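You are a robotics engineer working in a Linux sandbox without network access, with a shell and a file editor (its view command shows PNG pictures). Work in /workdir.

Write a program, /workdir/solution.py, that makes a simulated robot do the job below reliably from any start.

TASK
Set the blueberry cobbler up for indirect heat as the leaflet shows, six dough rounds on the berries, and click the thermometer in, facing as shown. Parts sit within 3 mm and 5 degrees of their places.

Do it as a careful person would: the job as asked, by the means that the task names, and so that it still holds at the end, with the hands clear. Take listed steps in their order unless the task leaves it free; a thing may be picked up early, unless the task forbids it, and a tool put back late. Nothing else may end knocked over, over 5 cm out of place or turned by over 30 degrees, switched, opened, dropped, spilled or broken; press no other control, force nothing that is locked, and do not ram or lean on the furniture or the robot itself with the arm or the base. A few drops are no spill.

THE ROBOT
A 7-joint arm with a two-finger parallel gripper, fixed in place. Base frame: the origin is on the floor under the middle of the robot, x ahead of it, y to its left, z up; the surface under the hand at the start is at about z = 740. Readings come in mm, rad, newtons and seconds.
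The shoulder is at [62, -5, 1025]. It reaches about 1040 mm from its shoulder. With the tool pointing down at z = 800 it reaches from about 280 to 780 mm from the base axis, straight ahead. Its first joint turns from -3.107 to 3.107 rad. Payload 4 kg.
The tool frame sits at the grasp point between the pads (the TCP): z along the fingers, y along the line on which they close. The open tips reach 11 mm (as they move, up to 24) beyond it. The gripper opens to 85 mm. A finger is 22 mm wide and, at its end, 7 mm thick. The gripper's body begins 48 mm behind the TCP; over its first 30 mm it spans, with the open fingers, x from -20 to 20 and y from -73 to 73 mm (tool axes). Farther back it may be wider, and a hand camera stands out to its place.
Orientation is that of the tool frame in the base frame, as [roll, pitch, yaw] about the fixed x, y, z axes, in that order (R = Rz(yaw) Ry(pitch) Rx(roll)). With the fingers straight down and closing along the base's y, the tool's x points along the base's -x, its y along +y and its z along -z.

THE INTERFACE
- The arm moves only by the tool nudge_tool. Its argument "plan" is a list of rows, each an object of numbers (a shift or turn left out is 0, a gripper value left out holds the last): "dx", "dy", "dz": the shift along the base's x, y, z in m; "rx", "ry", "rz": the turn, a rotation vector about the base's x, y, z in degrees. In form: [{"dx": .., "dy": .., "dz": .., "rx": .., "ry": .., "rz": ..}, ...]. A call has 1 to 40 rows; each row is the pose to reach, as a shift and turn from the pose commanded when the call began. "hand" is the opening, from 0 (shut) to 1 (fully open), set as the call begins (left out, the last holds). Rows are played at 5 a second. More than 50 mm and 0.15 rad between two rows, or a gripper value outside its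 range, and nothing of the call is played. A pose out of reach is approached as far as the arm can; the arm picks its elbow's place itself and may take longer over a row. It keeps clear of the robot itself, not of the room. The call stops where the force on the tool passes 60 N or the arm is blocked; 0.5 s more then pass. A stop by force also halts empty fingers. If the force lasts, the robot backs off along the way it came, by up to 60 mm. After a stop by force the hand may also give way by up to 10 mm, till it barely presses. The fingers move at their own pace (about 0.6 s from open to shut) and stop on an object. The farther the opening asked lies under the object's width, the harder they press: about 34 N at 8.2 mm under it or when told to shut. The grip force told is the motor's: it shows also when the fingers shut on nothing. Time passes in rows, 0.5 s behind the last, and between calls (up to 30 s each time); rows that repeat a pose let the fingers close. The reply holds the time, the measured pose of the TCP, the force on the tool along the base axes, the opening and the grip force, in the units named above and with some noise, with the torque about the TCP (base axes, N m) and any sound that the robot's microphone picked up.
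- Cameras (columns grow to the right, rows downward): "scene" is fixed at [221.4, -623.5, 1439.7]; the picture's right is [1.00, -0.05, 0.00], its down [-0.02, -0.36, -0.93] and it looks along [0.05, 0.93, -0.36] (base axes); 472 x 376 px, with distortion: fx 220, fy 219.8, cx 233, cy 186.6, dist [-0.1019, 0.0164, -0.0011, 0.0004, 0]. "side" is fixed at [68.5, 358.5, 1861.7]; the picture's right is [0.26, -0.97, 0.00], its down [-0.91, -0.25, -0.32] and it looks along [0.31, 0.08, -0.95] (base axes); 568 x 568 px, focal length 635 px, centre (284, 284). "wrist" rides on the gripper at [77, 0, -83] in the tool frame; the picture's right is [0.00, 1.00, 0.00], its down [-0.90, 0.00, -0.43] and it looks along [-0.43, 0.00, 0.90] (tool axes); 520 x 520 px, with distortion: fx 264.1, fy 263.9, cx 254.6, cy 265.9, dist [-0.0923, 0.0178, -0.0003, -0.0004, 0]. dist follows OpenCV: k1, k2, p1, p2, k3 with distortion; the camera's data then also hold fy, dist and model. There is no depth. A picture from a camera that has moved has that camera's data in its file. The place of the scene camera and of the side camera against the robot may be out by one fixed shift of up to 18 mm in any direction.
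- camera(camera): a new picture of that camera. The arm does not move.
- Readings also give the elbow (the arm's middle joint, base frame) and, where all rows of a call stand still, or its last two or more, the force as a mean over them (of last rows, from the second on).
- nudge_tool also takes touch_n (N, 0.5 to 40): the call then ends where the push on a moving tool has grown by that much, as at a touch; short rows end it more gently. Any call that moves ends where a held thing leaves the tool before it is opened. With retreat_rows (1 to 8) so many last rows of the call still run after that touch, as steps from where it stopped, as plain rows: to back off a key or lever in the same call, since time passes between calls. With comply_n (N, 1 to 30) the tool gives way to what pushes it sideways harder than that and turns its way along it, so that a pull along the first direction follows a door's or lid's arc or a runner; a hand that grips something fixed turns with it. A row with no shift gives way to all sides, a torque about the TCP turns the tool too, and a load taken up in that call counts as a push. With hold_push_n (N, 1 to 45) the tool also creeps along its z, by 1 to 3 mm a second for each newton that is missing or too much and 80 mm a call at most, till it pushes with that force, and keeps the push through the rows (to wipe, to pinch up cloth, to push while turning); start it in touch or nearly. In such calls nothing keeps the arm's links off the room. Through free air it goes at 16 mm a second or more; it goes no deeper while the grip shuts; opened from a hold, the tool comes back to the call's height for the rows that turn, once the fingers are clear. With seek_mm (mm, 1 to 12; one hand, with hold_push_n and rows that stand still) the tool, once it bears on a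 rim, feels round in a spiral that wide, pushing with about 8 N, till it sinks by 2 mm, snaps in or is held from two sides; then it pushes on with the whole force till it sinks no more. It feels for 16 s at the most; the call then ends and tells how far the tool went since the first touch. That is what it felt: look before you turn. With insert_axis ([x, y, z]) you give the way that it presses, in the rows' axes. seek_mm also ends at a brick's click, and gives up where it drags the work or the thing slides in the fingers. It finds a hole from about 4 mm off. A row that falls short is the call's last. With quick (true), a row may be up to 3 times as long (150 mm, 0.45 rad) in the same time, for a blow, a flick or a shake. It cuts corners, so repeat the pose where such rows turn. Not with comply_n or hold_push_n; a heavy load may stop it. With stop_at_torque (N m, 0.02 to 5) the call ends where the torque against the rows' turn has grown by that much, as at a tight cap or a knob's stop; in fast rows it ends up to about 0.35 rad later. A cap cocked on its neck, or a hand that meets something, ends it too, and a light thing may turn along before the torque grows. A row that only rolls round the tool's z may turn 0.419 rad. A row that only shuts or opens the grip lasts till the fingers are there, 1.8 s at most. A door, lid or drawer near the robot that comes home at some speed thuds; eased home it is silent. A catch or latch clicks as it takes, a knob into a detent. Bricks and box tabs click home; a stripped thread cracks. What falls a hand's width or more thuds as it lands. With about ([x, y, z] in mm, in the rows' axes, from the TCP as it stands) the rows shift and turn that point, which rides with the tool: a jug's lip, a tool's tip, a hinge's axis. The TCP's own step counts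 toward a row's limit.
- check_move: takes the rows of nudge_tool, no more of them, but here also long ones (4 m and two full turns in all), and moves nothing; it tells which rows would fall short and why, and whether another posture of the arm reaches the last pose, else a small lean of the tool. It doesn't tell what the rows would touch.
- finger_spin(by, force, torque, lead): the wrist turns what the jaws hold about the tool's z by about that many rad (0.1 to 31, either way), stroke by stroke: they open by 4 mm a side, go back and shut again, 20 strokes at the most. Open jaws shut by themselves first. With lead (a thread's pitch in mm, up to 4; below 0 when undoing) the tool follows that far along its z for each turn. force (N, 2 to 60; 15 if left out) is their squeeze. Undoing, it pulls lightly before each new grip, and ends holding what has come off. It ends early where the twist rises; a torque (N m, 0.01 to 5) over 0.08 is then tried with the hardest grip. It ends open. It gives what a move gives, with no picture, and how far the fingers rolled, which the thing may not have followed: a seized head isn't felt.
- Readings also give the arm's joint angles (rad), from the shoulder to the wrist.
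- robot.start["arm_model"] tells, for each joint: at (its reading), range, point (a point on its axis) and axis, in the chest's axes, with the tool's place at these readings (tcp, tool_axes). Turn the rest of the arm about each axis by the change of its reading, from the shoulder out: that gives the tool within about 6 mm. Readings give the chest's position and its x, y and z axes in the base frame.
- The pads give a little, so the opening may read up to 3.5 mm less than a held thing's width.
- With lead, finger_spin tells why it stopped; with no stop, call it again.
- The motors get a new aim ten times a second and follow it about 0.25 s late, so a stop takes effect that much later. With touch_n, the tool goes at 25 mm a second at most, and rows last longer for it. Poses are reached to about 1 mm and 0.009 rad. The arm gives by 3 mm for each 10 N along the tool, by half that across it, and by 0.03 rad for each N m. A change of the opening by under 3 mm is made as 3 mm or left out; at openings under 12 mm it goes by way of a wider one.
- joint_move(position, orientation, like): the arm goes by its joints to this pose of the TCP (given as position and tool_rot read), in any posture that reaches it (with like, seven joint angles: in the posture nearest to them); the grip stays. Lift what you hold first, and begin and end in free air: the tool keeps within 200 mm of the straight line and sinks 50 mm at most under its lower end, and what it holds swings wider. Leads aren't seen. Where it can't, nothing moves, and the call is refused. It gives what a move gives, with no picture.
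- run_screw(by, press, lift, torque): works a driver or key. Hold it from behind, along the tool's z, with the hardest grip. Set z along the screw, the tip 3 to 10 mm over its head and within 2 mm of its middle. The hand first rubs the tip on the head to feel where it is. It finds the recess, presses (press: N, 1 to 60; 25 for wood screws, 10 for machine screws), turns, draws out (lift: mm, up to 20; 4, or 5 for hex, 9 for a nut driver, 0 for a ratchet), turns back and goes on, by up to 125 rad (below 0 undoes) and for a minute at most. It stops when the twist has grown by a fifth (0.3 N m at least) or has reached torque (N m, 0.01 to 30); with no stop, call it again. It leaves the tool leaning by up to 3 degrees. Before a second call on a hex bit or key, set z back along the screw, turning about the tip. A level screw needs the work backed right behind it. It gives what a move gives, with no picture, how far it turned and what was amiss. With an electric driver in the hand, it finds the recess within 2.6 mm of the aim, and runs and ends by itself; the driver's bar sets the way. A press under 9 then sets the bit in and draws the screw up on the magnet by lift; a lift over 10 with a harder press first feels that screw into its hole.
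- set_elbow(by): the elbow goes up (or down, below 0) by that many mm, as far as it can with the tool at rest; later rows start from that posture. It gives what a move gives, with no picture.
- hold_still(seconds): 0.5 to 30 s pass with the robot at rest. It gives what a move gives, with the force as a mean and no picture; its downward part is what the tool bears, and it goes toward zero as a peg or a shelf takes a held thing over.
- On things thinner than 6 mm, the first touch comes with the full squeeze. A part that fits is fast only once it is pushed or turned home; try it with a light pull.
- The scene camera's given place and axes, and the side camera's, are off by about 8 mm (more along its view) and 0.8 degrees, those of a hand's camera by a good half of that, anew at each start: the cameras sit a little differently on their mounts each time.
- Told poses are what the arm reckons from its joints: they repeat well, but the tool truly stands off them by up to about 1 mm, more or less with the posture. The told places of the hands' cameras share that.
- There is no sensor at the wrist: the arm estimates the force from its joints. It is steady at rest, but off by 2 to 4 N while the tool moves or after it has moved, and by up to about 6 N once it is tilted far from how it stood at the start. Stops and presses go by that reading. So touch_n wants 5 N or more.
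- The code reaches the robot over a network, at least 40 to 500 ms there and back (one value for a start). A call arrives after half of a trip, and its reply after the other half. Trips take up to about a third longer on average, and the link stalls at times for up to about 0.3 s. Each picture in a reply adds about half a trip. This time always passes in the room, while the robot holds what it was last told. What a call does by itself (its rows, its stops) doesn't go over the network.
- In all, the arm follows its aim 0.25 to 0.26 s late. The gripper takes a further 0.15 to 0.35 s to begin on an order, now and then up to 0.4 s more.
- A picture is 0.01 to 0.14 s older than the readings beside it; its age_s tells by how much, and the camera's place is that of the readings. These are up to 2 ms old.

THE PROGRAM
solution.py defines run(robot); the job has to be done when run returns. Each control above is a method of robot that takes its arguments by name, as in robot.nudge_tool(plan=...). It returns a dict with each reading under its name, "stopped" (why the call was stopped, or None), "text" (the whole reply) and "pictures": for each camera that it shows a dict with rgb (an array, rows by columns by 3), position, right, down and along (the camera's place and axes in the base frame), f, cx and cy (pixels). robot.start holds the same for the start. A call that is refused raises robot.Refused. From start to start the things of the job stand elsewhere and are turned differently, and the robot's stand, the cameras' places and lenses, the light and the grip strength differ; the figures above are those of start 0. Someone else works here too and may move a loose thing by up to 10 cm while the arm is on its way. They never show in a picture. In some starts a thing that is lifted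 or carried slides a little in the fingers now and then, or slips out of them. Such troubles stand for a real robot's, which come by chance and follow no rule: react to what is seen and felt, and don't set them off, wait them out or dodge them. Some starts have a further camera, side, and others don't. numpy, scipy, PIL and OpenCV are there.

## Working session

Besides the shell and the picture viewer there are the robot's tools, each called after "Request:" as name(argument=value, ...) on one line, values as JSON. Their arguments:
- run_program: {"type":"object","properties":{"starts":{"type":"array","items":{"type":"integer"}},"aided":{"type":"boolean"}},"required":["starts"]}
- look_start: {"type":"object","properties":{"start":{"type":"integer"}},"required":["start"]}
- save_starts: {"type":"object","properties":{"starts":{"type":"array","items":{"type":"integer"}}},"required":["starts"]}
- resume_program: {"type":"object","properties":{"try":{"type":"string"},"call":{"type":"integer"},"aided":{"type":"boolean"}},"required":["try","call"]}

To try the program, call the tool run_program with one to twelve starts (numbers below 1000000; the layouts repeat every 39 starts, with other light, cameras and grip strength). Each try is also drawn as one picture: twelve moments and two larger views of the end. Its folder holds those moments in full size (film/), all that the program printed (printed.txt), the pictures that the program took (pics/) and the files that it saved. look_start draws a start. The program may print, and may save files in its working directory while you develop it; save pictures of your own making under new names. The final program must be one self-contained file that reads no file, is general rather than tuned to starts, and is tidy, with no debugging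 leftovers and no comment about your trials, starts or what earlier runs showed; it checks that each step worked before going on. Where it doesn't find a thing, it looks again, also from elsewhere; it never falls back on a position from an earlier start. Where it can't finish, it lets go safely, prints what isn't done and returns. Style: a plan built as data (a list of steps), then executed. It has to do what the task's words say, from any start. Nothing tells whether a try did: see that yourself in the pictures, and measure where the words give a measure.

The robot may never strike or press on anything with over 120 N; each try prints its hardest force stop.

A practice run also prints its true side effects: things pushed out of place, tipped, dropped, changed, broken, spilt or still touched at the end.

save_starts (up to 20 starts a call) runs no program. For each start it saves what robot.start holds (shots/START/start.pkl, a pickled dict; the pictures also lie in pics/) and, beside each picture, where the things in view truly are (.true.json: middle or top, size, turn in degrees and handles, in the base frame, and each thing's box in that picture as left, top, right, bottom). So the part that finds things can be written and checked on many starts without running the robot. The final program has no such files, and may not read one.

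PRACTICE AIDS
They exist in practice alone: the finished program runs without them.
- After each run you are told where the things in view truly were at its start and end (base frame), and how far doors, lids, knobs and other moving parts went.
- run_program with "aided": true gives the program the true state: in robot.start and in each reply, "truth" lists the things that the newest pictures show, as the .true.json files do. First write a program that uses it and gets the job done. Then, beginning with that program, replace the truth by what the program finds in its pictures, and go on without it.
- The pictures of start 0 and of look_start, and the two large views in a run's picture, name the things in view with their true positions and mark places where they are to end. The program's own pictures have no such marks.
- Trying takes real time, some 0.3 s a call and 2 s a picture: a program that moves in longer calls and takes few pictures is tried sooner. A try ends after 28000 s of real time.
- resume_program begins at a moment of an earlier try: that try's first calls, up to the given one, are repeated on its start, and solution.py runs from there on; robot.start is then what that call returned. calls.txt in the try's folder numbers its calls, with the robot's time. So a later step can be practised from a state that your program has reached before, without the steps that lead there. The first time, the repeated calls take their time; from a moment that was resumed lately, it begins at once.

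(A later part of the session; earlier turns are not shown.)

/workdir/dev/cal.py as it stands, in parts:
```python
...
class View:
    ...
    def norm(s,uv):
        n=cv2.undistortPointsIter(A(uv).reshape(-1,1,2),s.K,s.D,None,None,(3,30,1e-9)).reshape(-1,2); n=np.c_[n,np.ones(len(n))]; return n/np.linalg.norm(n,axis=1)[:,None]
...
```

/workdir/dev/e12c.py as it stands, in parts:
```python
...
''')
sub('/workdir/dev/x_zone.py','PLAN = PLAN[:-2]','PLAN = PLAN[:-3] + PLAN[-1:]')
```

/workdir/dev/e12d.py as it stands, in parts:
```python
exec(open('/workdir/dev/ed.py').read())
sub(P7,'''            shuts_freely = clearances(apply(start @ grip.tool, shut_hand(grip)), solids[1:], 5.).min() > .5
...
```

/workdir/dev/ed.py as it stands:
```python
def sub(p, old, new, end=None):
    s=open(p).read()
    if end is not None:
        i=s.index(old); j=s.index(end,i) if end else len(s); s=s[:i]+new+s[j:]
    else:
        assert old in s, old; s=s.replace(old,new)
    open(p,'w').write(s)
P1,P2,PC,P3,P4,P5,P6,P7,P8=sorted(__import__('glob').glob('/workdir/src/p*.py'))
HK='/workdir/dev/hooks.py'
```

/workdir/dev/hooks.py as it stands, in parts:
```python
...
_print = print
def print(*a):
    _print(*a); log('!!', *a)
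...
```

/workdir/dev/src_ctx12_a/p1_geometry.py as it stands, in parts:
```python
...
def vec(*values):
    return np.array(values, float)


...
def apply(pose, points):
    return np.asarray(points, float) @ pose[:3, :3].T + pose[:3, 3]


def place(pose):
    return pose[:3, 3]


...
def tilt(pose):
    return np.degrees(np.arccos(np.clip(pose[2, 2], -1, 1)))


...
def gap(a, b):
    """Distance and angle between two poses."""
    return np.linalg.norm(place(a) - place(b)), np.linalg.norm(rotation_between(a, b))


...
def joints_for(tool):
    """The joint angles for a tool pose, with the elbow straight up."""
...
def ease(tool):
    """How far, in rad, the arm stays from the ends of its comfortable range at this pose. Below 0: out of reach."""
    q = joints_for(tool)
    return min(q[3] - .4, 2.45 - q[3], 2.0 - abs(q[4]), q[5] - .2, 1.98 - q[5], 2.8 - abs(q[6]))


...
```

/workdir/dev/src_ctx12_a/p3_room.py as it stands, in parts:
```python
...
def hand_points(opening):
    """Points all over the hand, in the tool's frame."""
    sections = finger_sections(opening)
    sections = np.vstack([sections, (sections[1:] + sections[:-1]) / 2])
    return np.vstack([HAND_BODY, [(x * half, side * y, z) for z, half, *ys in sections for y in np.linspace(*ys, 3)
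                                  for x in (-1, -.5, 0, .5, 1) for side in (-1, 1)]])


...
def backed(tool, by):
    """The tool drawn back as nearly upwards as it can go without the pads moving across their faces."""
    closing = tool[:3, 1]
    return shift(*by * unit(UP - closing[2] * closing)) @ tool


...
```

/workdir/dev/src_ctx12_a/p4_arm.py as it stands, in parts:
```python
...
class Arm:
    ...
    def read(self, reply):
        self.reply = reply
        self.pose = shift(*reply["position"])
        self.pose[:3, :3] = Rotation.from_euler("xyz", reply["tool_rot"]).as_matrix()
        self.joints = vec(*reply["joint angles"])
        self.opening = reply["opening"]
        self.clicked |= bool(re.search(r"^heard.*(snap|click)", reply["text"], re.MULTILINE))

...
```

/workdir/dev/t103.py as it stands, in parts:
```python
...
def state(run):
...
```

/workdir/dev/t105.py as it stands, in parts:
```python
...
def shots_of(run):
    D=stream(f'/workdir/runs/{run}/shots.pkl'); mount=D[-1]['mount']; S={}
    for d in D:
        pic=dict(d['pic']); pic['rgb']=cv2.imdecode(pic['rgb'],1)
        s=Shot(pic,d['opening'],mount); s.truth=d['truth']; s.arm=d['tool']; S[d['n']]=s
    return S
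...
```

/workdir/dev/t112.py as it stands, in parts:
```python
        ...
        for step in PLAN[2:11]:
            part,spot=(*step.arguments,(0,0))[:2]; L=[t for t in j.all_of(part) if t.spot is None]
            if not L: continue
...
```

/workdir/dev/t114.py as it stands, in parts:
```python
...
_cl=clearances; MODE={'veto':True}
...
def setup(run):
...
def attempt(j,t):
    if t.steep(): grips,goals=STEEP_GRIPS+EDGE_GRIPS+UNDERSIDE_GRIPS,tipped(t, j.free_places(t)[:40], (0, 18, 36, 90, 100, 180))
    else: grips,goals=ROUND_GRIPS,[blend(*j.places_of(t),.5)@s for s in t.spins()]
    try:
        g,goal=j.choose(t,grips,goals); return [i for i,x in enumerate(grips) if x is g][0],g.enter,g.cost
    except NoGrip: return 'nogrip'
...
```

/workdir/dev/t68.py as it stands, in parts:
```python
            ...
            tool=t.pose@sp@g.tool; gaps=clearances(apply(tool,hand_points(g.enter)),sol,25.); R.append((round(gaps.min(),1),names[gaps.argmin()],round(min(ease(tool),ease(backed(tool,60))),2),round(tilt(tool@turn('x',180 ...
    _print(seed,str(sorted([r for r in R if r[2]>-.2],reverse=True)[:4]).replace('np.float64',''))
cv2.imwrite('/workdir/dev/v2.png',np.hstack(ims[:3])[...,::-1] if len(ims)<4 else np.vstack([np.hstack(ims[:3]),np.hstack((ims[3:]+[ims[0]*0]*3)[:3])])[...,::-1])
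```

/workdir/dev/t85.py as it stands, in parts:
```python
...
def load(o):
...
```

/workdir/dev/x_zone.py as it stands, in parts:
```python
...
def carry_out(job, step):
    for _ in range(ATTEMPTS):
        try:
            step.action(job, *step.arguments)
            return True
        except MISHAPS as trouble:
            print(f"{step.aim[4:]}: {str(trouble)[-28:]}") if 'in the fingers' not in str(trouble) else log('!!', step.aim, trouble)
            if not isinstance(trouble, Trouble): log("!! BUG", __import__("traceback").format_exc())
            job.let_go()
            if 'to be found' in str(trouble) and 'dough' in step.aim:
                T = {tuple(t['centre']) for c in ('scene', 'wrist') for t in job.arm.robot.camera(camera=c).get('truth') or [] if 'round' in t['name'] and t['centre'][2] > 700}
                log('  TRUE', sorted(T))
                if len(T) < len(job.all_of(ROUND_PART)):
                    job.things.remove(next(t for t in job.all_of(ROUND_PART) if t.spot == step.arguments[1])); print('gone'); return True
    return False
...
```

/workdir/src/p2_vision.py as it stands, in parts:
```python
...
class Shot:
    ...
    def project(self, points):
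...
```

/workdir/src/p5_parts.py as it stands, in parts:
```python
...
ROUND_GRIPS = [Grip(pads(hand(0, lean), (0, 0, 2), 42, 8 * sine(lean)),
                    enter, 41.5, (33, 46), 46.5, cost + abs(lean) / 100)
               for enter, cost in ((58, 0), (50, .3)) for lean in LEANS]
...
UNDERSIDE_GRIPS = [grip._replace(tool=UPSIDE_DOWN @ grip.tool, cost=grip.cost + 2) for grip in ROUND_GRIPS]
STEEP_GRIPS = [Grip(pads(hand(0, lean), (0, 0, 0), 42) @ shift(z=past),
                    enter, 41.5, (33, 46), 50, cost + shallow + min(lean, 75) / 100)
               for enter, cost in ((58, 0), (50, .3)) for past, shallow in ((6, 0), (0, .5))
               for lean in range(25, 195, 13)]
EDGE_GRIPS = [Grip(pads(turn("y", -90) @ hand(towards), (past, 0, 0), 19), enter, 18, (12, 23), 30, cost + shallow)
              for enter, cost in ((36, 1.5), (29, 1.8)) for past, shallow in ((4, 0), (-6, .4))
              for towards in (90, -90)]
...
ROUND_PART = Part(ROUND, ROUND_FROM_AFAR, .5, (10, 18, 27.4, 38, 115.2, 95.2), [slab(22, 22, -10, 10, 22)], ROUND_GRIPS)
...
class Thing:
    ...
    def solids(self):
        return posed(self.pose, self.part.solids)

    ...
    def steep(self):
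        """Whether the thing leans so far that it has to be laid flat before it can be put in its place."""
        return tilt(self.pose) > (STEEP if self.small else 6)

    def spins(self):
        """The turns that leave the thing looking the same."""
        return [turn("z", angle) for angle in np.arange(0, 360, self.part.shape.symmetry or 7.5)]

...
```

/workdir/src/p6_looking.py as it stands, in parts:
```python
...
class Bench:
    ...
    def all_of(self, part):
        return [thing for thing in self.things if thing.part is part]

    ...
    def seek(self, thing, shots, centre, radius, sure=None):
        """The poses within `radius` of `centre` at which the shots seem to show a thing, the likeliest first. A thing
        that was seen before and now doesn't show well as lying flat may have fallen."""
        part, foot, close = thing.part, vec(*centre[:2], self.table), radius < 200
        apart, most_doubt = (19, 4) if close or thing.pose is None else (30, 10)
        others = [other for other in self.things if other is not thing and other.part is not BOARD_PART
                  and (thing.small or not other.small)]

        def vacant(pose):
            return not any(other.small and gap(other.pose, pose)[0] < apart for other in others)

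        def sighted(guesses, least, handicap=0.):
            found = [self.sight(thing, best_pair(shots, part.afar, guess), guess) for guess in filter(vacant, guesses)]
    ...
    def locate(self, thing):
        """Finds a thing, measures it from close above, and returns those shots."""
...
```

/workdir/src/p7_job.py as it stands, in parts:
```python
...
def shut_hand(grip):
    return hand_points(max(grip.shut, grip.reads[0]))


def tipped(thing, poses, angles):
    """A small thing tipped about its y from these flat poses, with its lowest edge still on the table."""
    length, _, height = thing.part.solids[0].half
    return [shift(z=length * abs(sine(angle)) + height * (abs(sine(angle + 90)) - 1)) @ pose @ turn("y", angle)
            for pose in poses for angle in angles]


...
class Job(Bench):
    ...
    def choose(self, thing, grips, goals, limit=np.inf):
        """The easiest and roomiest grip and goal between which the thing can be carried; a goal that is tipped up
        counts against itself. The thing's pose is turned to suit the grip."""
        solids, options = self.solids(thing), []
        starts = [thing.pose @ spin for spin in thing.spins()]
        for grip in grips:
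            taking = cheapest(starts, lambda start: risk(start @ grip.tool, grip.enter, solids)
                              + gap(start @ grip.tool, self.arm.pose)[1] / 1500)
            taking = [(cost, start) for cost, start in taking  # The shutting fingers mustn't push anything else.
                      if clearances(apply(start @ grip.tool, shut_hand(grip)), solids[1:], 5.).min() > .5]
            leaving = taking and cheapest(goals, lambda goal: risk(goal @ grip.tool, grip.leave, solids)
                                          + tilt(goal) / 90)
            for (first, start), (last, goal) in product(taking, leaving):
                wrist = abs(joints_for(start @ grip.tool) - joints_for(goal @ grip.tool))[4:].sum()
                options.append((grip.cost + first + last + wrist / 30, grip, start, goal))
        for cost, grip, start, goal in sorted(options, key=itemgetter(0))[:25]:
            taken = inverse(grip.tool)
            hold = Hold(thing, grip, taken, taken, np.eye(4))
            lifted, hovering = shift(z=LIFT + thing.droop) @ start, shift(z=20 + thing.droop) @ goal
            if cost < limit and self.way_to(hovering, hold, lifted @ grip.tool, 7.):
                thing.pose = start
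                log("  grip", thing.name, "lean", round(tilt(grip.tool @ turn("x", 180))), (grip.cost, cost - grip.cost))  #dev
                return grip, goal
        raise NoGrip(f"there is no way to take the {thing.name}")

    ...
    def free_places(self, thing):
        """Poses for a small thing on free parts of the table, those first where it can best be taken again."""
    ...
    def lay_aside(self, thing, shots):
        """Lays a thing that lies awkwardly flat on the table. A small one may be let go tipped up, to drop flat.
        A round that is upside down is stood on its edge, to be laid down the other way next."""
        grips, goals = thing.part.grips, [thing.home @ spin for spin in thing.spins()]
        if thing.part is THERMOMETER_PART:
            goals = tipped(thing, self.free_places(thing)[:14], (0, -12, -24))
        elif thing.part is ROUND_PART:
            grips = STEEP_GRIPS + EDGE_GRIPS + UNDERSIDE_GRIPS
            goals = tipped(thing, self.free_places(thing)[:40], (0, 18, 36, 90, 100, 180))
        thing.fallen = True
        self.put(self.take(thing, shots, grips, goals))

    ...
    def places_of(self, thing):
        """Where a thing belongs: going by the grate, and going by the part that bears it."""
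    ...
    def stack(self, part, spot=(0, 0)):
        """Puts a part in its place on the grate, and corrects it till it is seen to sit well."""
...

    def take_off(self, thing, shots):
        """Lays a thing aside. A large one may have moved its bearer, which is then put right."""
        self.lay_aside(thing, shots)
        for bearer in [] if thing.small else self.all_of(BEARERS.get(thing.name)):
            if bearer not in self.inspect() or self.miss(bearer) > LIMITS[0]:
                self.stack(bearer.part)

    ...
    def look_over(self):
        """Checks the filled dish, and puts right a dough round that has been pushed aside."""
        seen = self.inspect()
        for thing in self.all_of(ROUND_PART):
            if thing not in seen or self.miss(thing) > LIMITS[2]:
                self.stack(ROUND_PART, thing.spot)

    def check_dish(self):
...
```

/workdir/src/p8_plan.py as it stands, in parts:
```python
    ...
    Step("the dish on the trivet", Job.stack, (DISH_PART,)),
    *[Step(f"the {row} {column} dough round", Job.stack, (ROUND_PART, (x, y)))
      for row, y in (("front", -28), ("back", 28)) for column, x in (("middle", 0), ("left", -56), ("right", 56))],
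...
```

View /workdir/dev/v2.png

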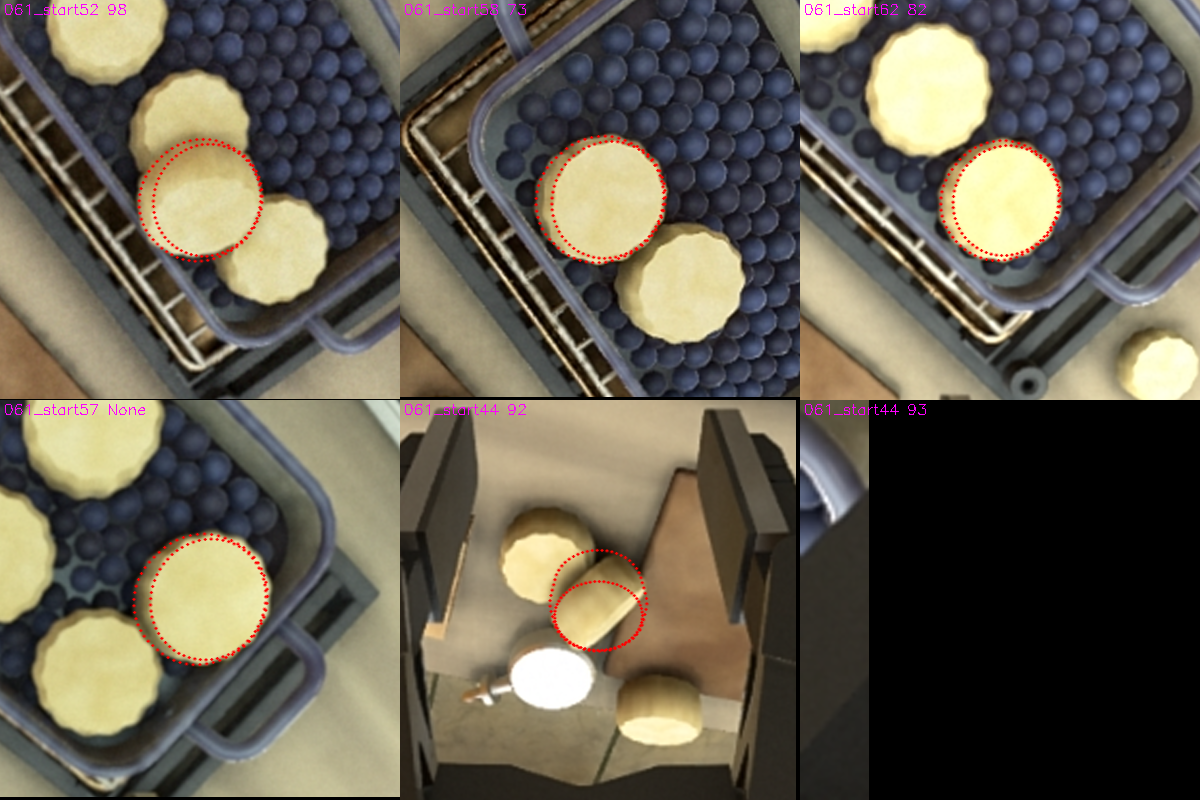

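```bash
cd /workdir; sed -i 's/shut_hand(grip)), solids\[1:\], 5.).min() > .5\]/shut_hand(grip)), solids[1:], 5.).min() > 0]/' src/p7_job.py; cat > dev/t116.py <<'E'
exec(open('/workdir/dev/t114.py').read().split("if __name__")[0])
j,t=setup('061_start52'); S=j.solids(t); names=['table','robot','w','w']+[x.name for x in j.things if x is not t for s in x.solids()]
R=[]
for gi,g in enumerate(STEEP_GRIPS):
    for sp in t.spins():
        T=t.pose@sp@g.tool
        if T[2,2]>-.9: continue
        c=_cl(apply(T,hand_points(g.enter)),S,25.); c2=_cl(apply(T,shut_hand(g)),S,25.)
        R.append((round(min(c.min(),c2.min()),1),gi,g.enter,names[c.argmin()],round(c.min(),1),names[c2.argmin()],round(c2.min(),1),round(min(ease(T),ease(backed(T,60))),2),T[:3,1].round(2),round(joints_for(T)[6],2)))
for r in sorted(R,key=lambda r:-r[0])[:10]: _print(r)
for run in ('061_start58','061_start62','061_start57'):
    j,t=setup(run); _print(run,attempt(j,t))
    o=min((x for x in j.all_of(ROUND_PART) if x is not t),key=lambda x:gap(x.pose,t.pose)[0])
    try: g,goal=j.choose(o,ROUND_GRIPS,tipped(o,j.free_places(o)[:40],(0,))); _print('  neighbour ok',g.enter,g.cost); o.pose=goal; _print('  then',attempt(j,t))
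    except NoGrip: _print('  neighbour nogrip')
E
python3 dev/t116.py 2>&1 | grep -v "seek dough" | sed 's/np.float64//g'; grep -n "^def hand(" -A6 src/p1_geometry.py; grep -n "^def ease" -A14 src/p1_geometry.py
```

```text
Traceback (most recent call last):
  File "/workdir/dev/t116.py", line 1, in <module>
    exec(open('/workdir/dev/t114.py').read().split("if __name__")[0])
    ~~~~^^^^^^^^^^^^^^^^^^^^^^^^^^^^^^^^^^^^^^^^^^^^^^^^^^^^^^^^^^^^^
  File "<string>", line 1
    exec(open('/workdir/dev/t105.py').read().split("
                                                   ^
SyntaxError: unterminated string literal (detected at line 1)
148:def hand(towards, lean=0.):
149-    """The tool pointing down with its camera on the side `towards`, the fingers leaning that way by `lean`."""
150-    return turn("z", towards) @ turn("y", -lean) @ turn("x", 180)
151-
152-
153-def fingertip(opening):
154-    """How far the fingertips reach beyond the TCP."""
142:def ease(tool):
143-    """How far, in rad, the arm stays from the ends of its comfortable range at this pose. Below 0: out of reach."""
144-    q = joints_for(tool)
145-    return min(q[3] - .4, 2.45 - q[3], 2.0 - abs(q[4]), q[5] - .2, 1.98 - q[5], 2.8 - abs(q[6]))
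146-
147-
148-def hand(towards, lean=0.):
149-    """The tool pointing down with its camera on the side `towards`, the fingers leaning that way by `lean`."""
150-    return turn("z", towards) @ turn("y", -lean) @ turn("x", 180)
151-
152-
153-def fingertip(opening):
154-    """How far the fingertips reach beyond the TCP."""
155-    return 10.3 + 57.15 * (np.sqrt(1 - ((opening / 2 - 5) / 57.15) ** 2) - .755)
156-
```

```bash
cd /workdir; sed -i '1s/.*/exec(open("\/workdir\/dev\/t114.py").read().rsplit("if __name__",1)[0])/' dev/t116.py; python3 dev/t116.py 2>&1 | grep -v "seek dough" | sed 's/np.float64//g'
```

```text
((4.9), 15, 58, 'dish', (8.9), 'dish', (4.9), (-0.33), array([ 0.6,  0.8, -0.1]), (-3.13))
((4.9), 16, 58, 'dough round', (7.3), 'dough round', (4.9), (-0.34), array([0.7, 0.7, 0. ]), (3.14))
((4.9), 43, 50, 'dish', (6.8), 'dish', (4.9), (-0.33), array([ 0.6,  0.8, -0.1]), (-3.13))
((4.9), 44, 50, 'dough round', (5.8), 'dough round', (4.9), (-0.34), array([0.7, 0.7, 0. ]), (3.14))
((4.5), 16, 58, 'dish', (7.2), 'dish', (4.5), (-0.32), array([ 0.6,  0.8, -0.1]), (-3.12))
((4.5), 44, 50, 'dish', (5.7), 'dish', (4.5), (-0.32), array([ 0.6,  0.8, -0.1]), (-3.12))
((4.1), 15, 58, 'dough round', (6.8), 'dough round', (4.1), (-0.34), array([0.7, 0.7, 0. ]), (-3.14))
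((4.1), 43, 50, 'dough round', (5.3), 'dough round', (4.1), (-0.34), array([0.7, 0.7, 0. ]), (-3.14))
((3.6), 17, 58, 'dough round', (6.0), 'dough round', (3.6), (-0.4), array([0.7, 0.7, 0. ]), (3.12))
((3.6), 45, 50, 'dough round', (4.5), 'dough round', (3.6), (-0.4), array([0.7, 0.7, 0. ]), (3.12))
061_start58 nogrip
  neighbour ok 58 0.35
  then (3, 58, 0.24)
061_start62 (18, 49, 3.5)
  neighbour ok 50 0.3
  then (0, 58, 0.0)
061_start57 nogrip
  neighbour ok 50 0.3
  then (25, 58, 1.25)
```

```bash
cd /workdir; cat > dev/e12e.py <<'E'
exec(open('/workdir/dev/ed.py').read())
sub(P5,'''cost + shallow + min(lean, 75) / 100)''','''cost + shallow + min(abs(lean), 75) / 100)''')
sub(P5,'''               for lean in range(25, 195, 13)]''','''               for lean in (*range(25, 195, 13), -38, -51)]''')
sub(P6,'else (30, 10)','else (24, 10)')
sub(P7,'''            grips = STEEP_GRIPS + EDGE_GRIPS + UNDERSIDE_GRIPS
''','''            grips = STEEP_GRIPS + EDGE_GRIPS + UNDERSIDE_GRIPS if thing.steep() else grips
''')
sub(P7,'''        """Lays a thing that lies awkwardly flat on the table. A small one may be let go tipped up, to drop flat.
''','''        """Lays a thing flat on a free part of the table. A small one may be let go tipped up, to drop flat.
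''')
sub(P7,'''    def take_off(self''','''    def add_round(self, spot):
        """Puts a round in its place. Where another leaves the fingers no room, that one is laid aside for the while."""
        try:
            self.stack(ROUND_PART, spot)
        except NoGrip:
            thing, *others = sorted(self.all_of(ROUND_PART), key=lambda thing: thing.spot != spot)
            ends = thing.pose, self.places_of(thing)[0]
            apart, other = min(((gap(other.pose, end)[0], other) for other in others for end in ends), key=itemgetter(0))
            if apart > 70:
                raise
            self.lay_aside(other, self.locate(other))
            self.stack(ROUND_PART, spot)
            if other.spot is not None:
                self.stack(ROUND_PART, other.spot)

    def take_off(self''')
sub(P7,'''                self.stack(ROUND_PART, thing.spot)
''','''                self.add_round(thing.spot)
''')
sub(P8,'Job.stack, (ROUND_PART, (x, y)))','Job.add_round, ((x, y),))')
sub('/workdir/dev/x_zone.py','step.arguments[1]','step.arguments[0]')
E
python3 dev/e12e.py; sed -i 's/part,spot=(\*step.arguments,(0,0))\[:2\]/part,spot=(ROUND_PART,step.arguments[0]) if step.action is Job.add_round else (step.arguments[0],(0,0))/' dev/t25.py dev/t112.py; python3 dev/t114.py 2>&1 | grep -v "seek dough" | sed 's/np.float64//g' | head -3; python3 build.py final; python3 dev/lint.py; cat build.py; sed -n 56,80p dev/hooks.py
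```

```text
061_start52 in dish [ 21.4 -43.3  57.8] axis [ 0.6 -0.4  0.7] others [((57.0), (-27.0)), ((2.0), (-28.0)), ((-54.0), (-28.0))]
   veto True (30, 58, 0.88) [-0.5, -2.8, -2.8, -0.9, -0.8, -2.8, -2.7, 4.9, 4.1, 3.1, 4.5, 4.9, 1.9, -0.5, -0.8, 4.9, 4.1, 3.1, 4.5, 4.9]
   veto False (30, 58, 0.88) [-0.5, -2.8, -2.8, -0.9, -0.8, -2.8, -2.7, 4.9, 4.1, 3.1, 4.5, 4.9, 1.9, -0.5, -0.8, 4.9, 4.1, 3.1, 4.5, 4.9]
1726 121 apart, other = min(((gap(other.pose, end)[0], other) for other in others for end in ends), key=itemgetter(0))
"""build.py [final] | [resume RUN AIM-PART]"""
import glob, sys, pickle
src = ''.join(open(f).read() for f in sorted(glob.glob('/workdir/src/p*.py')))
if 'final' in sys.argv:
    src = ''.join(l for l in src.splitlines(True) if not l.rstrip().endswith('#dev'))
else:
    src += open('/workdir/dev/hooks.py').read()
    if 'resume' in sys.argv:
        f = open(f'/workdir/runs/{sys.argv[2]}/states.pkl', 'rb')
        while True:
            s = pickle.load(f)
            if sys.argv[3] in s['aim']: break
        src += 'RESUME = %r\n' % pickle.dumps(s)
        calls = [l.split() for l in open(f'/workdir/runs/{sys.argv[2]}/calls.txt')]
        print(s['aim'], s['t'], [c for c in calls if abs(float(c[1]) - s['t']) < 1])
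if 'drops' in sys.argv: src += 'DROPS = %s\n' % sys.argv[sys.argv.index('drops') + 1]
if 'exp' in sys.argv: src += open(sys.argv[sys.argv.index('exp') + 1]).read()
compile(src, 'solution.py', 'exec')
open('/workdir/solution.py', 'w').write(src)
def dev_start(job, plan):
    if RESUME is None: return plan
    s = pickle.loads(RESUME); job.arm.mount = s['mount']; job.table = s['table']; job.area = s['area'].reshape(-1, 2); job.walls = [Solid(*w) for w in s['walls']]
    for n, pose, spot in s['things']:
        t = Thing(PARTS[n], pose); t.spot = spot; t.home = pose; job.things.append(t)
    job.grate = job.things[0]
    return plan[[p.aim for p in plan].index(s['aim']):]
DROPS = {}
def dev_drag(job, thing):
    if DROPS.get('drag') and thing.part is DISH_PART and not DEV.get('dragged'):
        DEV['dragged'] = 1; tv, = job.all_of(TRIVET_PART); P = tv.turned_like(job.front()); job.arm.set_opening(0)
        s = 1 if job.grate.pose[0, 3] % 2 < 1 else -1
        tool = lambda x: P @ pads(hand(90, 12), (s * x, -52, 22), 0)
        job.travel(shift(z=70) @ tool(122)); job.arm.go(tool(122), speed=50); job.arm.follow([tool(111.5)], 10)
        job.arm.go(tool(124), shift(z=70) @ tool(124), speed=50); log('  DRAG')
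def dev_drop(job, way):
    """DROPS: name -> how many of its carries are cut short by opening the fingers."""
    h = job.hold; arm = job.arm
    rng = DEV.setdefault('rng', np.random.default_rng(int(abs(job.grate.pose[0, 3]) * 1000) + DROPS.get('seed', 0)))
    done = DEV.setdefault('dropped', set())
    if id(h.thing) in done or rng.random() > DROPS.get(h.thing.name, 0): return
    done.add(id(h.thing)); k = int(rng.integers(2, 25))
    if not (arm.follow(way[:1]) and arm.follow(way[1:k + 1])): return job.see_hold()
    arm.nudge([blend(way[k - 1], way[k], 1 + min(1, 7 / (1e-6 + gap(way[k - 1], way[k])[1])))], hand=min(arm.opening + 14, 85) / FULL_OPENING)
    arm.nudge([arm.pose] * 3, hand=min(arm.opening + 6, 85) / FULL_OPENING)
```

```bash
cd /workdir; cat > dev/e12f.py <<'E'
exec(open('/workdir/dev/ed.py').read())
sub(P7,'''            apart, other = min(((gap(other.pose, end)[0], other) for other in others for end in ends), key=itemgetter(0))
            if apart > 70:
''','''            gaps = [(gap(other.pose, end)[0], other) for other in others for end in ends]
            apart, other = min(gaps, key=itemgetter(0))
            if apart > 70:
''')
E
python3 dev/e12f.py; python3 build.py final; python3 dev/lint.py
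cat > dev/x_res.py <<'E'

_start = dev_start
def dev_start(job, plan):
    plan = _start(job, plan)
    t = max((t for t in job.all_of(ROUND_PART) if t.spot is None), key=job.elbow_room)
    t.spot, t.fallen, t.origin = plan[0].arguments[0], True, t.pose; t.pose = job.places_of(t)[0]
    return plan[:1] + plan[-1:]
E
python3 - <<'E'
import pickle
def stream(f):
    out=[]; f=open(f,'rb')
    while True:
        try: out.append(pickle.load(f))
        except EOFError: return out
for s,n in ((52,98),(58,73),(62,82),(57,None),(44,95)):
    D=stream(f'/workdir/runs/061_start{s}/shots.pkl'); d=D[-1] if n is None else next(x for x in D if x['n']==n)
    calls=[l.split() for l in open(f'/workdir/runs/061_start{s}/calls.txt')]
    print(s,d['n'],d['t'],[c for c in calls if abs(float(c[1])-d['t'])<.6])
E
python3 build.py resume 061_start58 "front left" exp dev/x_res.py
```

```text
52 98 777.1 [['357', '777.1', 's', 'nudge_tool'], ['358', '777.3', 's', 'camera']]
58 73 582.0 [['249', '582.0', 's', 'nudge_tool'], ['250', '582.3', 's', 'camera']]
62 82 527.6 [['274', '527.6', 's', 'nudge_tool'], ['275', '527.7', 's', 'camera']]
57 159 1403.5 [['543', '1403.5', 's', 'nudge_tool'], ['544', '1404.0', 's', 'camera']]
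44 95 739.4 [['331', '739.4', 's', 'joint_move'], ['332', '739.6', 's', 'camera']]
the front left dough round 510.5 [['217', '510.5', 's', 'nudge_tool'], ['218', '510.9', 's', 'camera']]
```

Request:
resume_program(try="runs/061_start58", call=250, aided=true)

```text
start 58: the program ran to its end; ended at 749 s after 80 calls; force stops 0; side effects: none; picture: runs/062_start58/film.png
truly, at the start (base frame, mm): iron baking grate middle [579.0, 496.0, 757.0], turned -93.0 degrees; heat shield middle [556.0, 781.0, 750.0], turned 17.0 degrees; wire trivet middle [679.0, 86.0, 755.0], turned -178.0 degrees; blueberry dish middle [394.0, 175.0, 766.0], turned -94.0 degrees; dough round middle [345.0, 608.0, 757.0], turned -53.0 degrees; dough round middle [344.0, 489.0, 758.0], turned -67.0 degrees; dough round middle [342.0, 350.0, 750.0], turned 81.0 degrees; dough round middle [418.0, 565.0, 758.0], turned -21.0 degrees; dough round middle [418.0, 489.0, 758.0], turned 2.0 degrees; dough round middle [586.0, 253.0, 750.0], turned -32.0 degrees; grate thermometer middle [337.0, 697.0, 748.0], turned 5.0 degrees; floured board middle [381.0, 489.0, 744.0], turned -90.0 degrees
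truly, at the end (base frame, mm): iron baking grate middle [579.0, 496.0, 757.0], turned -93.0 degrees; heat shield middle [580.0, 510.0, 767.0], turned 86.0 degrees; wire trivet middle [581.0, 510.0, 776.0], turned -94.0 degrees; blueberry dish middle [579.0, 511.0, 817.0], turned 87.0 degrees; dough round middle [345.0, 608.0, 757.0], turned -53.0 degrees; dough round middle [344.0, 489.0, 758.0], turned -67.0 degrees; dough round middle [552.0, 512.0, 835.0], turned 57.0 degrees; dough round middle [418.0, 565.0, 758.0], turned -21.0 degrees; dough round middle [418.0, 489.0, 758.0], turned 2.0 degrees; dough round middle [555.0, 568.0, 835.0], turned 16.0 degrees; grate thermometer middle [337.0, 697.0, 748.0], turned 5.0 degrees; floured board middle [381.0, 489.0, 744.0], turned -90.0 degrees; leaflet middle [828.0, 578.0, 873.0], turned -87.0 degrees; wooden block middle [375.0, 735.0, 751.0], turned -90.0 degrees
Done.
```

```bash
cd /workdir; python3 build.py resume 061_start57 "back left" exp dev/x_res.py
```

```text
the back left dough round 1061.7 [['428', '1061.7', 's', 'joint_move'], ['429', '1062.2', 's', 'camera']]
```

Request:
resume_program(try="runs/061_start57", call=544, aided=true)

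```text
start 57: the program ran to its end; ended at 1607 s after 73 calls; force stops 0; side effects: none; picture: runs/063_start57/film.png
truly, at the start (base frame, mm): iron baking grate middle [540.0, 480.0, 757.0], turned -88.0 degrees; heat shield middle [528.0, 781.0, 750.0], turned -176.0 degrees; wire trivet middle [561.0, 186.0, 755.0], turned 180.0 degrees; blueberry dish middle [348.0, 174.0, 766.0], turned -85.0 degrees; dough round middle [271.0, 595.0, 756.0], turned -93.0 degrees; dough round middle [274.0, 460.0, 757.0], turned -145.0 degrees; dough round middle [274.0, 364.0, 750.0], turned -62.0 degrees; dough round middle [347.0, 837.0, 750.0], turned 62.0 degrees; dough round middle [392.0, 583.0, 758.0], turned -58.0 degrees; dough round middle [391.0, 418.0, 758.0], turned -70.0 degrees; grate thermometer middle [350.0, 675.0, 748.0], turned 66.0 degrees; floured board middle [343.0, 505.0, 744.0], turned -90.0 degrees; wooden block middle [325.0, 735.0, 751.0], turned -90.0 degrees
truly, at the end (base frame, mm): iron baking grate middle [540.0, 480.0, 757.0], turned -88.0 degrees; heat shield middle [540.0, 493.0, 767.0], turned 92.0 degrees; wire trivet middle [539.0, 493.0, 776.0], turned 92.0 degrees; blueberry dish middle [538.0, 494.0, 817.0], turned 92.0 degrees; dough round middle [512.0, 492.0, 835.0], turned -133.0 degrees; dough round middle [508.0, 549.0, 835.0], turned -178.0 degrees; dough round middle [551.0, 427.0, 835.0], turned 106.0 degrees; dough round middle [567.0, 495.0, 835.0], turned -7.0 degrees; dough round middle [391.0, 582.0, 758.0], turned -60.0 degrees; dough round middle [508.0, 437.0, 835.0], turned -7.0 degrees; grate thermometer middle [350.0, 675.0, 748.0], turned 66.0 degrees; floured board middle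 [339.0, 506.0, 744.0], turned -92.0 degrees; wooden block middle [325.0, 735.0, 751.0], turned -90.0 degrees; leaflet middle [800.0, 499.0, 873.0], turned -91.0 degrees
Trouble with the back left dough round: there is no way to take the dough round.
Trouble with the back left dough round: there is no way to take the dough round.
Trouble with the back left dough round: there is no way to take the dough round.
Trouble with the back left dough round: there is no way to take the dough round.
Trouble with the back left dough round: there is no way to take the dough round.
Trouble with the back left dough round: there is no way to take the dough round.
Trouble with the back left dough round: there is no way to take the dough round.
Trouble with the back left dough round: there is no way to take the dough round.
Not done: the back left dough round; the back right dough round; a look over the six rounds; the thermometer clicked in, facing the front; the last look over the rounds; the dish still in its place.
```

```bash
cd /workdir; python3 build.py resume 061_start52 "back middle" exp dev/x_res.py
```

```text
the back middle dough round 714.1 [['327', '714.1', 's', 'nudge_tool'], ['328', '714.3', 's', 'camera']]
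```

Request:
resume_program(try="runs/061_start52", call=358, aided=true)

```text
start 52: the program ran to its end; ended at 880 s after 57 calls; force stops 0; side effects: none; picture: runs/064_start52/film.png
truly, at the start (base frame, mm): iron baking grate middle [539.0, -450.0, 757.0], turned 177.0 degrees; heat shield middle [845.0, -406.0, 750.0], turned 99.0 degrees; wire trivet middle [148.0, -507.0, 755.0], turned -112.0 degrees; blueberry dish middle [201.0, -260.0, 766.0], turned 178.0 degrees; dough round middle [646.0, -198.0, 758.0], turned -60.0 degrees; dough round middle [626.0, -276.0, 758.0], turned 67.0 degrees; dough round middle [542.0, -170.0, 756.0], turned 73.0 degrees; dough round middle [378.0, -268.0, 750.0], turned 96.0 degrees; dough round middle [716.0, -199.0, 750.0], turned -81.0 degrees; dough round middle [555.0, -279.0, 758.0], turned -157.0 degrees; grate thermometer middle [876.0, -224.0, 748.0], turned -117.0 degrees; floured board middle [555.0, -243.0, 744.0], turned -180.0 degrees; wooden block middle [785.0, -225.0, 751.0], turned -180.0 degrees
truly, at the end (base frame, mm): iron baking grate middle [539.0, -450.0, 757.0], turned 177.0 degrees; heat shield middle [553.0, -450.0, 767.0], turned 177.0 degrees; wire trivet middle [553.0, -451.0, 776.0], turned 177.0 degrees; blueberry dish middle [553.0, -451.0, 817.0], turned -3.0 degrees; dough round middle [646.0, -198.0, 758.0], turned -60.0 degrees; dough round middle [493.0, -423.0, 835.0], turned 172.0 degrees; dough round middle [550.0, -478.0, 835.0], turned -179.0 degrees; dough round middle [608.0, -426.0, 835.0], turned -142.0 degrees; dough round middle [716.0, -199.0, 750.0], turned -81.0 degrees; dough round middle [556.0, -425.0, 835.0], turned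 -132.0 degrees; grate thermometer middle [876.0, -224.0, 748.0], turned -117.0 degrees; floured board middle [555.0, -243.0, 744.0], turned 180.0 degrees; leaflet middle [524.0, -711.0, 873.0], turned -176.0 degrees; wooden block middle [785.0, -225.0, 751.0], turned -180.0 degrees
Done.
```

```bash
cd /workdir; python3 build.py resume 061_start44 "back middle" exp dev/x_res.py
```

```text
the back middle dough round 645.8 [['293', '645.8', 's', 'nudge_tool'], ['294', '646.0', 's', 'camera']]
```

Request:
resume_program(try="runs/061_start44", call=332, aided=true)

```text
start 44: the program ran to its end; ended at 1824 s after 418 calls; force stops 0; side effects: none; picture: runs/065_start44/film.png
truly, at the start (base frame, mm): iron baking grate middle [505.0, 402.0, 757.0], turned -90.0 degrees; heat shield middle [461.0, 666.0, 750.0], turned -2.0 degrees; wire trivet middle [522.0, 55.0, 755.0], turned -92.0 degrees; blueberry dish middle [323.0, 117.0, 766.0], turned -88.0 degrees; dough round middle [223.0, 486.0, 757.0], turned 109.0 degrees; dough round middle [239.0, 412.0, 758.0], turned 126.0 degrees; dough round middle [323.0, 413.0, 758.0], turned -1.0 degrees; dough round middle [222.0, 325.0, 757.0], turned -144.0 degrees; dough round middle [298.0, 563.0, 750.0], turned -160.0 degrees; dough round middle [333.0, 312.0, 758.0], turned 13.0 degrees; grate thermometer middle [217.0, 558.0, 748.0], turned 39.0 degrees; wooden block middle [275.0, 635.0, 751.0], turned -90.0 degrees; floured board middle [293.0, 405.0, 744.0], turned -90.0 degrees
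truly, at the end (base frame, mm): iron baking grate middle [505.0, 402.0, 757.0], turned -90.0 degrees; heat shield middle [506.0, 417.0, 767.0], turned -90.0 degrees; wire trivet middle [505.0, 417.0, 776.0], turned -91.0 degrees; blueberry dish middle [506.0, 417.0, 817.0], turned 89.0 degrees; dough round middle [222.0, 486.0, 756.0], turned 113.0 degrees; dough round middle [290.0, 538.0, 762.0], turned 89.0 degrees; dough round middle [476.0, 362.0, 835.0], turned -43.0 degrees; dough round middle [479.0, 473.0, 835.0], turned -146.0 degrees; dough round middle [299.0, 567.0, 750.0], turned -163.0 degrees; dough round middle [487.0, 417.0, 835.0], turned -27.0 degrees; grate thermometer middle [217.0, 558.0, 748.0], turned 39.0 degrees; floured board middle [293.0, 405.0, 744.0], turned -90.0 degrees; wooden block middle [275.0, 635.0, 751.0], turned -90.0 degrees
Trouble with the back middle dough round: the dough round isn't to be found.
Trouble with the back middle dough round: the dough round isn't to be found.
Trouble with the back middle dough round: the dough round isn't to be found.
Trouble with the back middle dough round: the dough round isn't to be found.
Trouble with the back middle dough round: the dough round isn't to be found.
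Trouble with the back middle dough round: the dough round isn't to be found.
Trouble with the back middle dough round: the dough round isn't to be found.
Trouble with the back middle dough round: the dough round isn't to be found.
Not done: the back middle dough round; the back left dough round; the back right dough round; a look over the six rounds; the thermometer clicked in, facing the front; the last look over the rounds; the dish still in its place.
```

```bash
cd /workdir; head -16 runs/063_start57/log.txt | cut -c1-160; echo; head -22 runs/065_start44/log.txt | cut -c1-160; sed -n '/def add_round/,/def take_off/p' src/p7_job.py
```

```text
== the back left dough round t 1404.00
    seek dough round (0.43 0.39 0.36 0.32 0.28 0.26)
    seek dough round (0.94 0.90 0.60 0.55 0.54 0.49)
    seek dough round (0.90 0.88 0.73 0.62 0.51 0.49)
    seek dough round (0.90 0.29 0.28 0.28 0.26 0.26)
  #5 top dough round [551.6 427.1 834.8] tilt 180.0 err [ 0.6  0.1 -0.2] yaw 0.0 truetilt 180
    seek dough round (0.81 0.80 0.31 0.29 0.29 0.26)
  #7 top dough round [507.3 436.9 834.8] tilt 0.0 err [-0.7 -0.1 -0.2] yaw 0.0 truetilt 0
!! Trouble with the back left dough round: there is no way to take the dough round.
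    seek dough round (0.81 0.80 0.27 0.26 0.25 0.25)
  #9 top dough round [551.6 427.  834.8] tilt 180.0 err [ 0.6 -0.  -0.2] yaw 0.0 truetilt 180
    seek dough round (0.83 0.81 0.34 0.34 0.31 0.30)
  #11 top dough round [507.6 437.  834.8] tilt 0.0 err [-0.4 -0.  -0.2] yaw 0.0 truetilt 0
!! Trouble with the back left dough round: there is no way to take the dough round.
    seek dough round (0.82 0.82 0.27 0.26 0.26 0.25)
  #13 top dough round [551.5 427.  834.8] tilt 180.0 err [ 0.5  0.  -0.2] yaw 0.0 truetilt 180

== the back middle dough round t 739.60
    seek dough round (0.47 0.39 0.37 0.29 0.29 0.27)
    seek dough round (0.90 0.87 0.53 0.52 0.51 0.47)
    seek dough round (0.95 0.83 0.80 0.78 0.77 0.75)
    seek dough round (0.76 0.72 0.65 0.58 0.57 0.57)
    seek dough round (0.28 0.28 0.28 0.28 0.27 0.27)
    seek dough round (0.60 0.48 0.48 0.43 0.43 0.42)
    seek dough round (0.29 0.29 0.27 0.27 0.25 0.25)
    seek dough round (0.49 0.42 0.41 0.40 0.39 0.39)
    seek dough round (0.31 0.26 0.24 0.21 0.21 0.20)
    seek dough round (0.59 0.57 0.56 0.54 0.54 0.54)
    seek dough round (0.38 0.38 0.29 0.27 0.26 0.24)
    seek dough round (0.47 0.47 0.45 0.44 0.44 0.44)
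    seek dough round (0.71 0.62 0.36 0.35 0.32 0.31)
    seek dough round (0.79 0.67 0.47 0.45 0.41 0.39)
    seek dough round (0.39 0.33 0.31 0.25 0.19 0.19)
    seek dough round (0.60 0.60 0.54 0.54 0.53 0.52)
    seek dough round (0.25 0.24 0.24 0.23 0.22 0.21)
    seek dough round (0.47 0.47 0.47 0.41 0.41 0.40)
    seek dough round (0.32 0.29 0.25 0.23 0.17 0.17)
    seek dough round (0.62 0.55 0.54 0.53 0.53 0.53)
!! Trouble with the back middle dough round: the dough round isn't to be found.
    def add_round(self, spot):
        """Puts a round in its place. Where another leaves the fingers no room, that one is laid aside for the while."""
        try:
            self.stack(ROUND_PART, spot)
        except NoGrip:
            thing, *others = sorted(self.all_of(ROUND_PART), key=lambda thing: thing.spot != spot)
            ends = thing.pose, self.places_of(thing)[0]
            gaps = [(gap(other.pose, end)[0], other) for other in others for end in ends]
            apart, other = min(gaps, key=itemgetter(0))
            if apart > 70:
                raise
            self.lay_aside(other, self.locate(other))
            self.stack(ROUND_PART, spot)
            if other.spot is not None:
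                self.stack(ROUND_PART, other.spot)

    def take_off(self, thing, shots):
```

```bash
cd /workdir; cat > dev/t117.py <<'E'
exec(open('/workdir/dev/t105.py').read().split("if __name__")[0])
S=shots_of('065_start44'); j=state('065_start44')
t=next(t for t in j.all_of(ROUND_PART) if t.spot==(0,28)); t.fallen=True
C=vec(290,538,762)
_print([(place(x.pose).round(),x.spot) for x in j.all_of(ROUND_PART)])
for n in range(1,24):
    s=S[n]; _print(n,s.eye.round(),s.project(C[None]).round(),end=' | ')
_print([q for q in S[3].truth if 'round' in q['name'] and q['centre'][2]==762])
def dev_seek(thing,found):
    _print('  ',[(round(f.support,2),round(f.doubt,1),place(f.pose).round().tolist(),round(tilt(f.pose))) for f in sorted(found,key=lambda f:-f.support)[:5]])
    _print('     near',[(round(f.support,2),round(f.doubt,1),place(f.pose).round().tolist(),round(tilt(f.pose))) for f in found if np.linalg.norm(place(f.pose)-C)<20][:5])
P=j.seek(t,[S[3]],place(j.grate.pose),600); _print([place(p).round() for p in P[:5]])
E
python3 dev/t117.py | sed 's/np.float64//g;s/array//g'; sed -n '/^def is_dough/,/^def [a-z_]*(/p' src/p2_vision.py | head -14; sed -n '/^def search/,/^def [a-z_]*(s/p' src/p2_vision.py | head -50
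```

```text
[(([478., 416., 835.]), (0, -28)), (([476., 361., 835.]), (56, -28)), (([223., 486., 757.]), None), (([534., 416., 835.]), (0, 28)), (([480., 472., 835.]), (-56, -28)), (([298., 563., 750.]), None)]
1 [ 573.  369. 1033.] [[ -6. 288.]] | 2 [ 494.  460. 1031.] [[ 84. 287.]] | 3 [ 534.  414. 1077.] [[ 63. 276.]] | 4 [ 509.  305. 1001.] [[-64. 216.]] | 5 [ 430.  397. 1000.] [[ 45. 212.]] | 6 [517. 441. 994.] [[ 19. 274.]] | 7 [425. 519. 994.] [[132. 274.]] | 8 [342. 508. 953.] [[170. 183.]] | 9 [232. 555. 954.] [[342. 182.]] | 10 [ 552.  523. 1003.] [[ 59. 341.]] | 11 [458. 598. 968.] [[264. 387.]] | 12 [ 512.  701. 1069.] [[180. 450.]] | 13 [ 309.  733. 1077.] [[288. 339.]] | 14 [ 286.  402. 1077.] [[199.  82.]] | 15 [ 302.   73. 1077.] [[-129.   90.]] | 16 [ 612.   40. 1077.] [[-63. 381.]] | 17 [ 506.  401. 1078.] [[ 64. 252.]] | 18 [343. 506. 956.] [[170. 181.]] | 19 [233. 552. 956.] [[337. 180.]] | 20 [692. 515. 970.] [[197. 559.]] | 21 [611. 601. 969.] [[ 89. 491.]] | 22 [294. 388. 954.] [[154. -29.]] | 23 [185. 435. 956.] [[342. -23.]] | [{'name': 'dough round', 'centre': [290.0, 538.0, 762.0], 'size': [44.0, 44.0, 20.0], 'yaw': 89.0, 'tilt': 52, 'foot_top_z': [735.0, 789.0]}]
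   [((0.95), (1.7), [488.0, 417.0, 835.0], 0), ((0.83), (2.3), [481.0, 417.0, 817.0], 2), ((0.8), (9.0), [218.0, 487.0, 753.0], 22), ((0.78), (3.8), [466.0, 352.0, 804.0], 22), ((0.77), (3.4), [469.0, 484.0, 797.0], 20)]
     near [((0.75), (5.1), [289.0, 539.0, 760.0], 51)]
   [((0.76), (5.2), [289.0, 539.0, 760.0], 51), ((0.72), (9.3), [505.0, 552.0, 776.0], 62), ((0.65), (8.4), [275.0, 542.0, 748.0], 86), ((0.58), (7.3), [658.0, 477.0, 757.0], 67), ((0.57), (21.8), [697.0, 240.0, 764.0], 82)]
     near [((0.22), (13.6), [279.0, 537.0, 762.0], 59), ((0.5), (10.5), [276.0, 538.0, 756.0], 61), ((0.76), (5.2), [289.0, 539.0, 760.0], 51)]
[([466., 352., 804.]), ([469., 484., 797.]), ([289., 539., 760.]), ([505., 552., 776.]), ([708., 284., 755.])]
def is_dough(shot, pose):
    """Whether the top is pale yellow, or as nearly so as it can look where the picture is burnt out."""
    colours = top_colours(shot, shift(*place(pose)), 10 * abs(pose[2, 2]), 12)
    if not len(colours):
        return False
    red, green, blue = np.median(colours, 0)
    return green - blue > (2 if green > 253 else .05 * green) and red - green < .6 * (green - blue)


def shows_print(shot, pose):
def search(shape, shots, plane, radius, count, taken=()):
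    """The likeliest poses of a shape that lies on a plane, within `radius` of the origin of the pose `plane`, and not
    in one of the `taken` places, given as (pose, size)."""
    cell = 3. if max(shape.size) > 80 else 2.
    extent = radius + np.hypot(*shape.size[:2]) + 10
    top = plane @ shift(z=shape.edges[0].points[0, 2])
    views = {cue: plan_view(shots, cue, top, extent, cell) for cue in {edges.cue for edges in shape.edges}}
    side = len(next(iter(views.values())))
    size = (fft.next_fast_len(side),) * 2
    spectra = {cue: fft.fft2(view.astype(np.complex64), size) for cue, view in views.items()}
    best, angles = np.full((side, side), -1.), np.zeros((side, side))
    for angle in np.arange(0, max(shape.symmetry, 1), 1.2 * np.degrees(cell / np.hypot(*shape.size[:2])) * 1.5):
        overlap = 0
        for edges in shape.edges:
            spin = np.exp(1j * np.radians(angle))
            points, outward = (spin * (v[:, 0] + 1j * v[:, 1]) for v in (edges.points, edges.outward))
            template = np.zeros(size, np.complex64)
            for way in (outward, -outward) if edges.rib else (outward,):
                cells = (points + edges.rib * way) / cell
                index = np.round(cells.imag).astype(int), np.round(cells.real).astype(int)
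                np.add.at(template, index, (way ** 2 if edges.cue == "any" else way) / (2 if edges.rib else 1))
            overlap = overlap + spectra[edges.cue] * np.conj(fft.fft2(template))
        score = fft.ifft2(overlap).real[:side, :side]
        angles[score > best] = angle
        best = np.maximum(best, score)
    x, y = np.meshgrid(*[np.arange(side) * cell - extent] * 2)
    best[np.hypot(x, y) > radius] = -1
    for pose, size in taken:
        local = apply(inverse(pose) @ plane, np.stack([x, y, 0 * x], -1))
        best[(abs(local[..., :2]) < vec(*size[:2]) + min(shape.size[:2]) / 2).all(-1)] = -1
    poses = []
    for _ in range(count):
        at = np.unravel_index(best.argmax(), best.shape)
        if best[at] <= 0:
            break
        poses.append(plane @ shift(x[at], y[at]) @ turn("z", angles[at]))
        best[np.hypot(x - x[at], y - y[at]) < 15] = -1
    return poses


def best_pair(shots, shape, pose):
```

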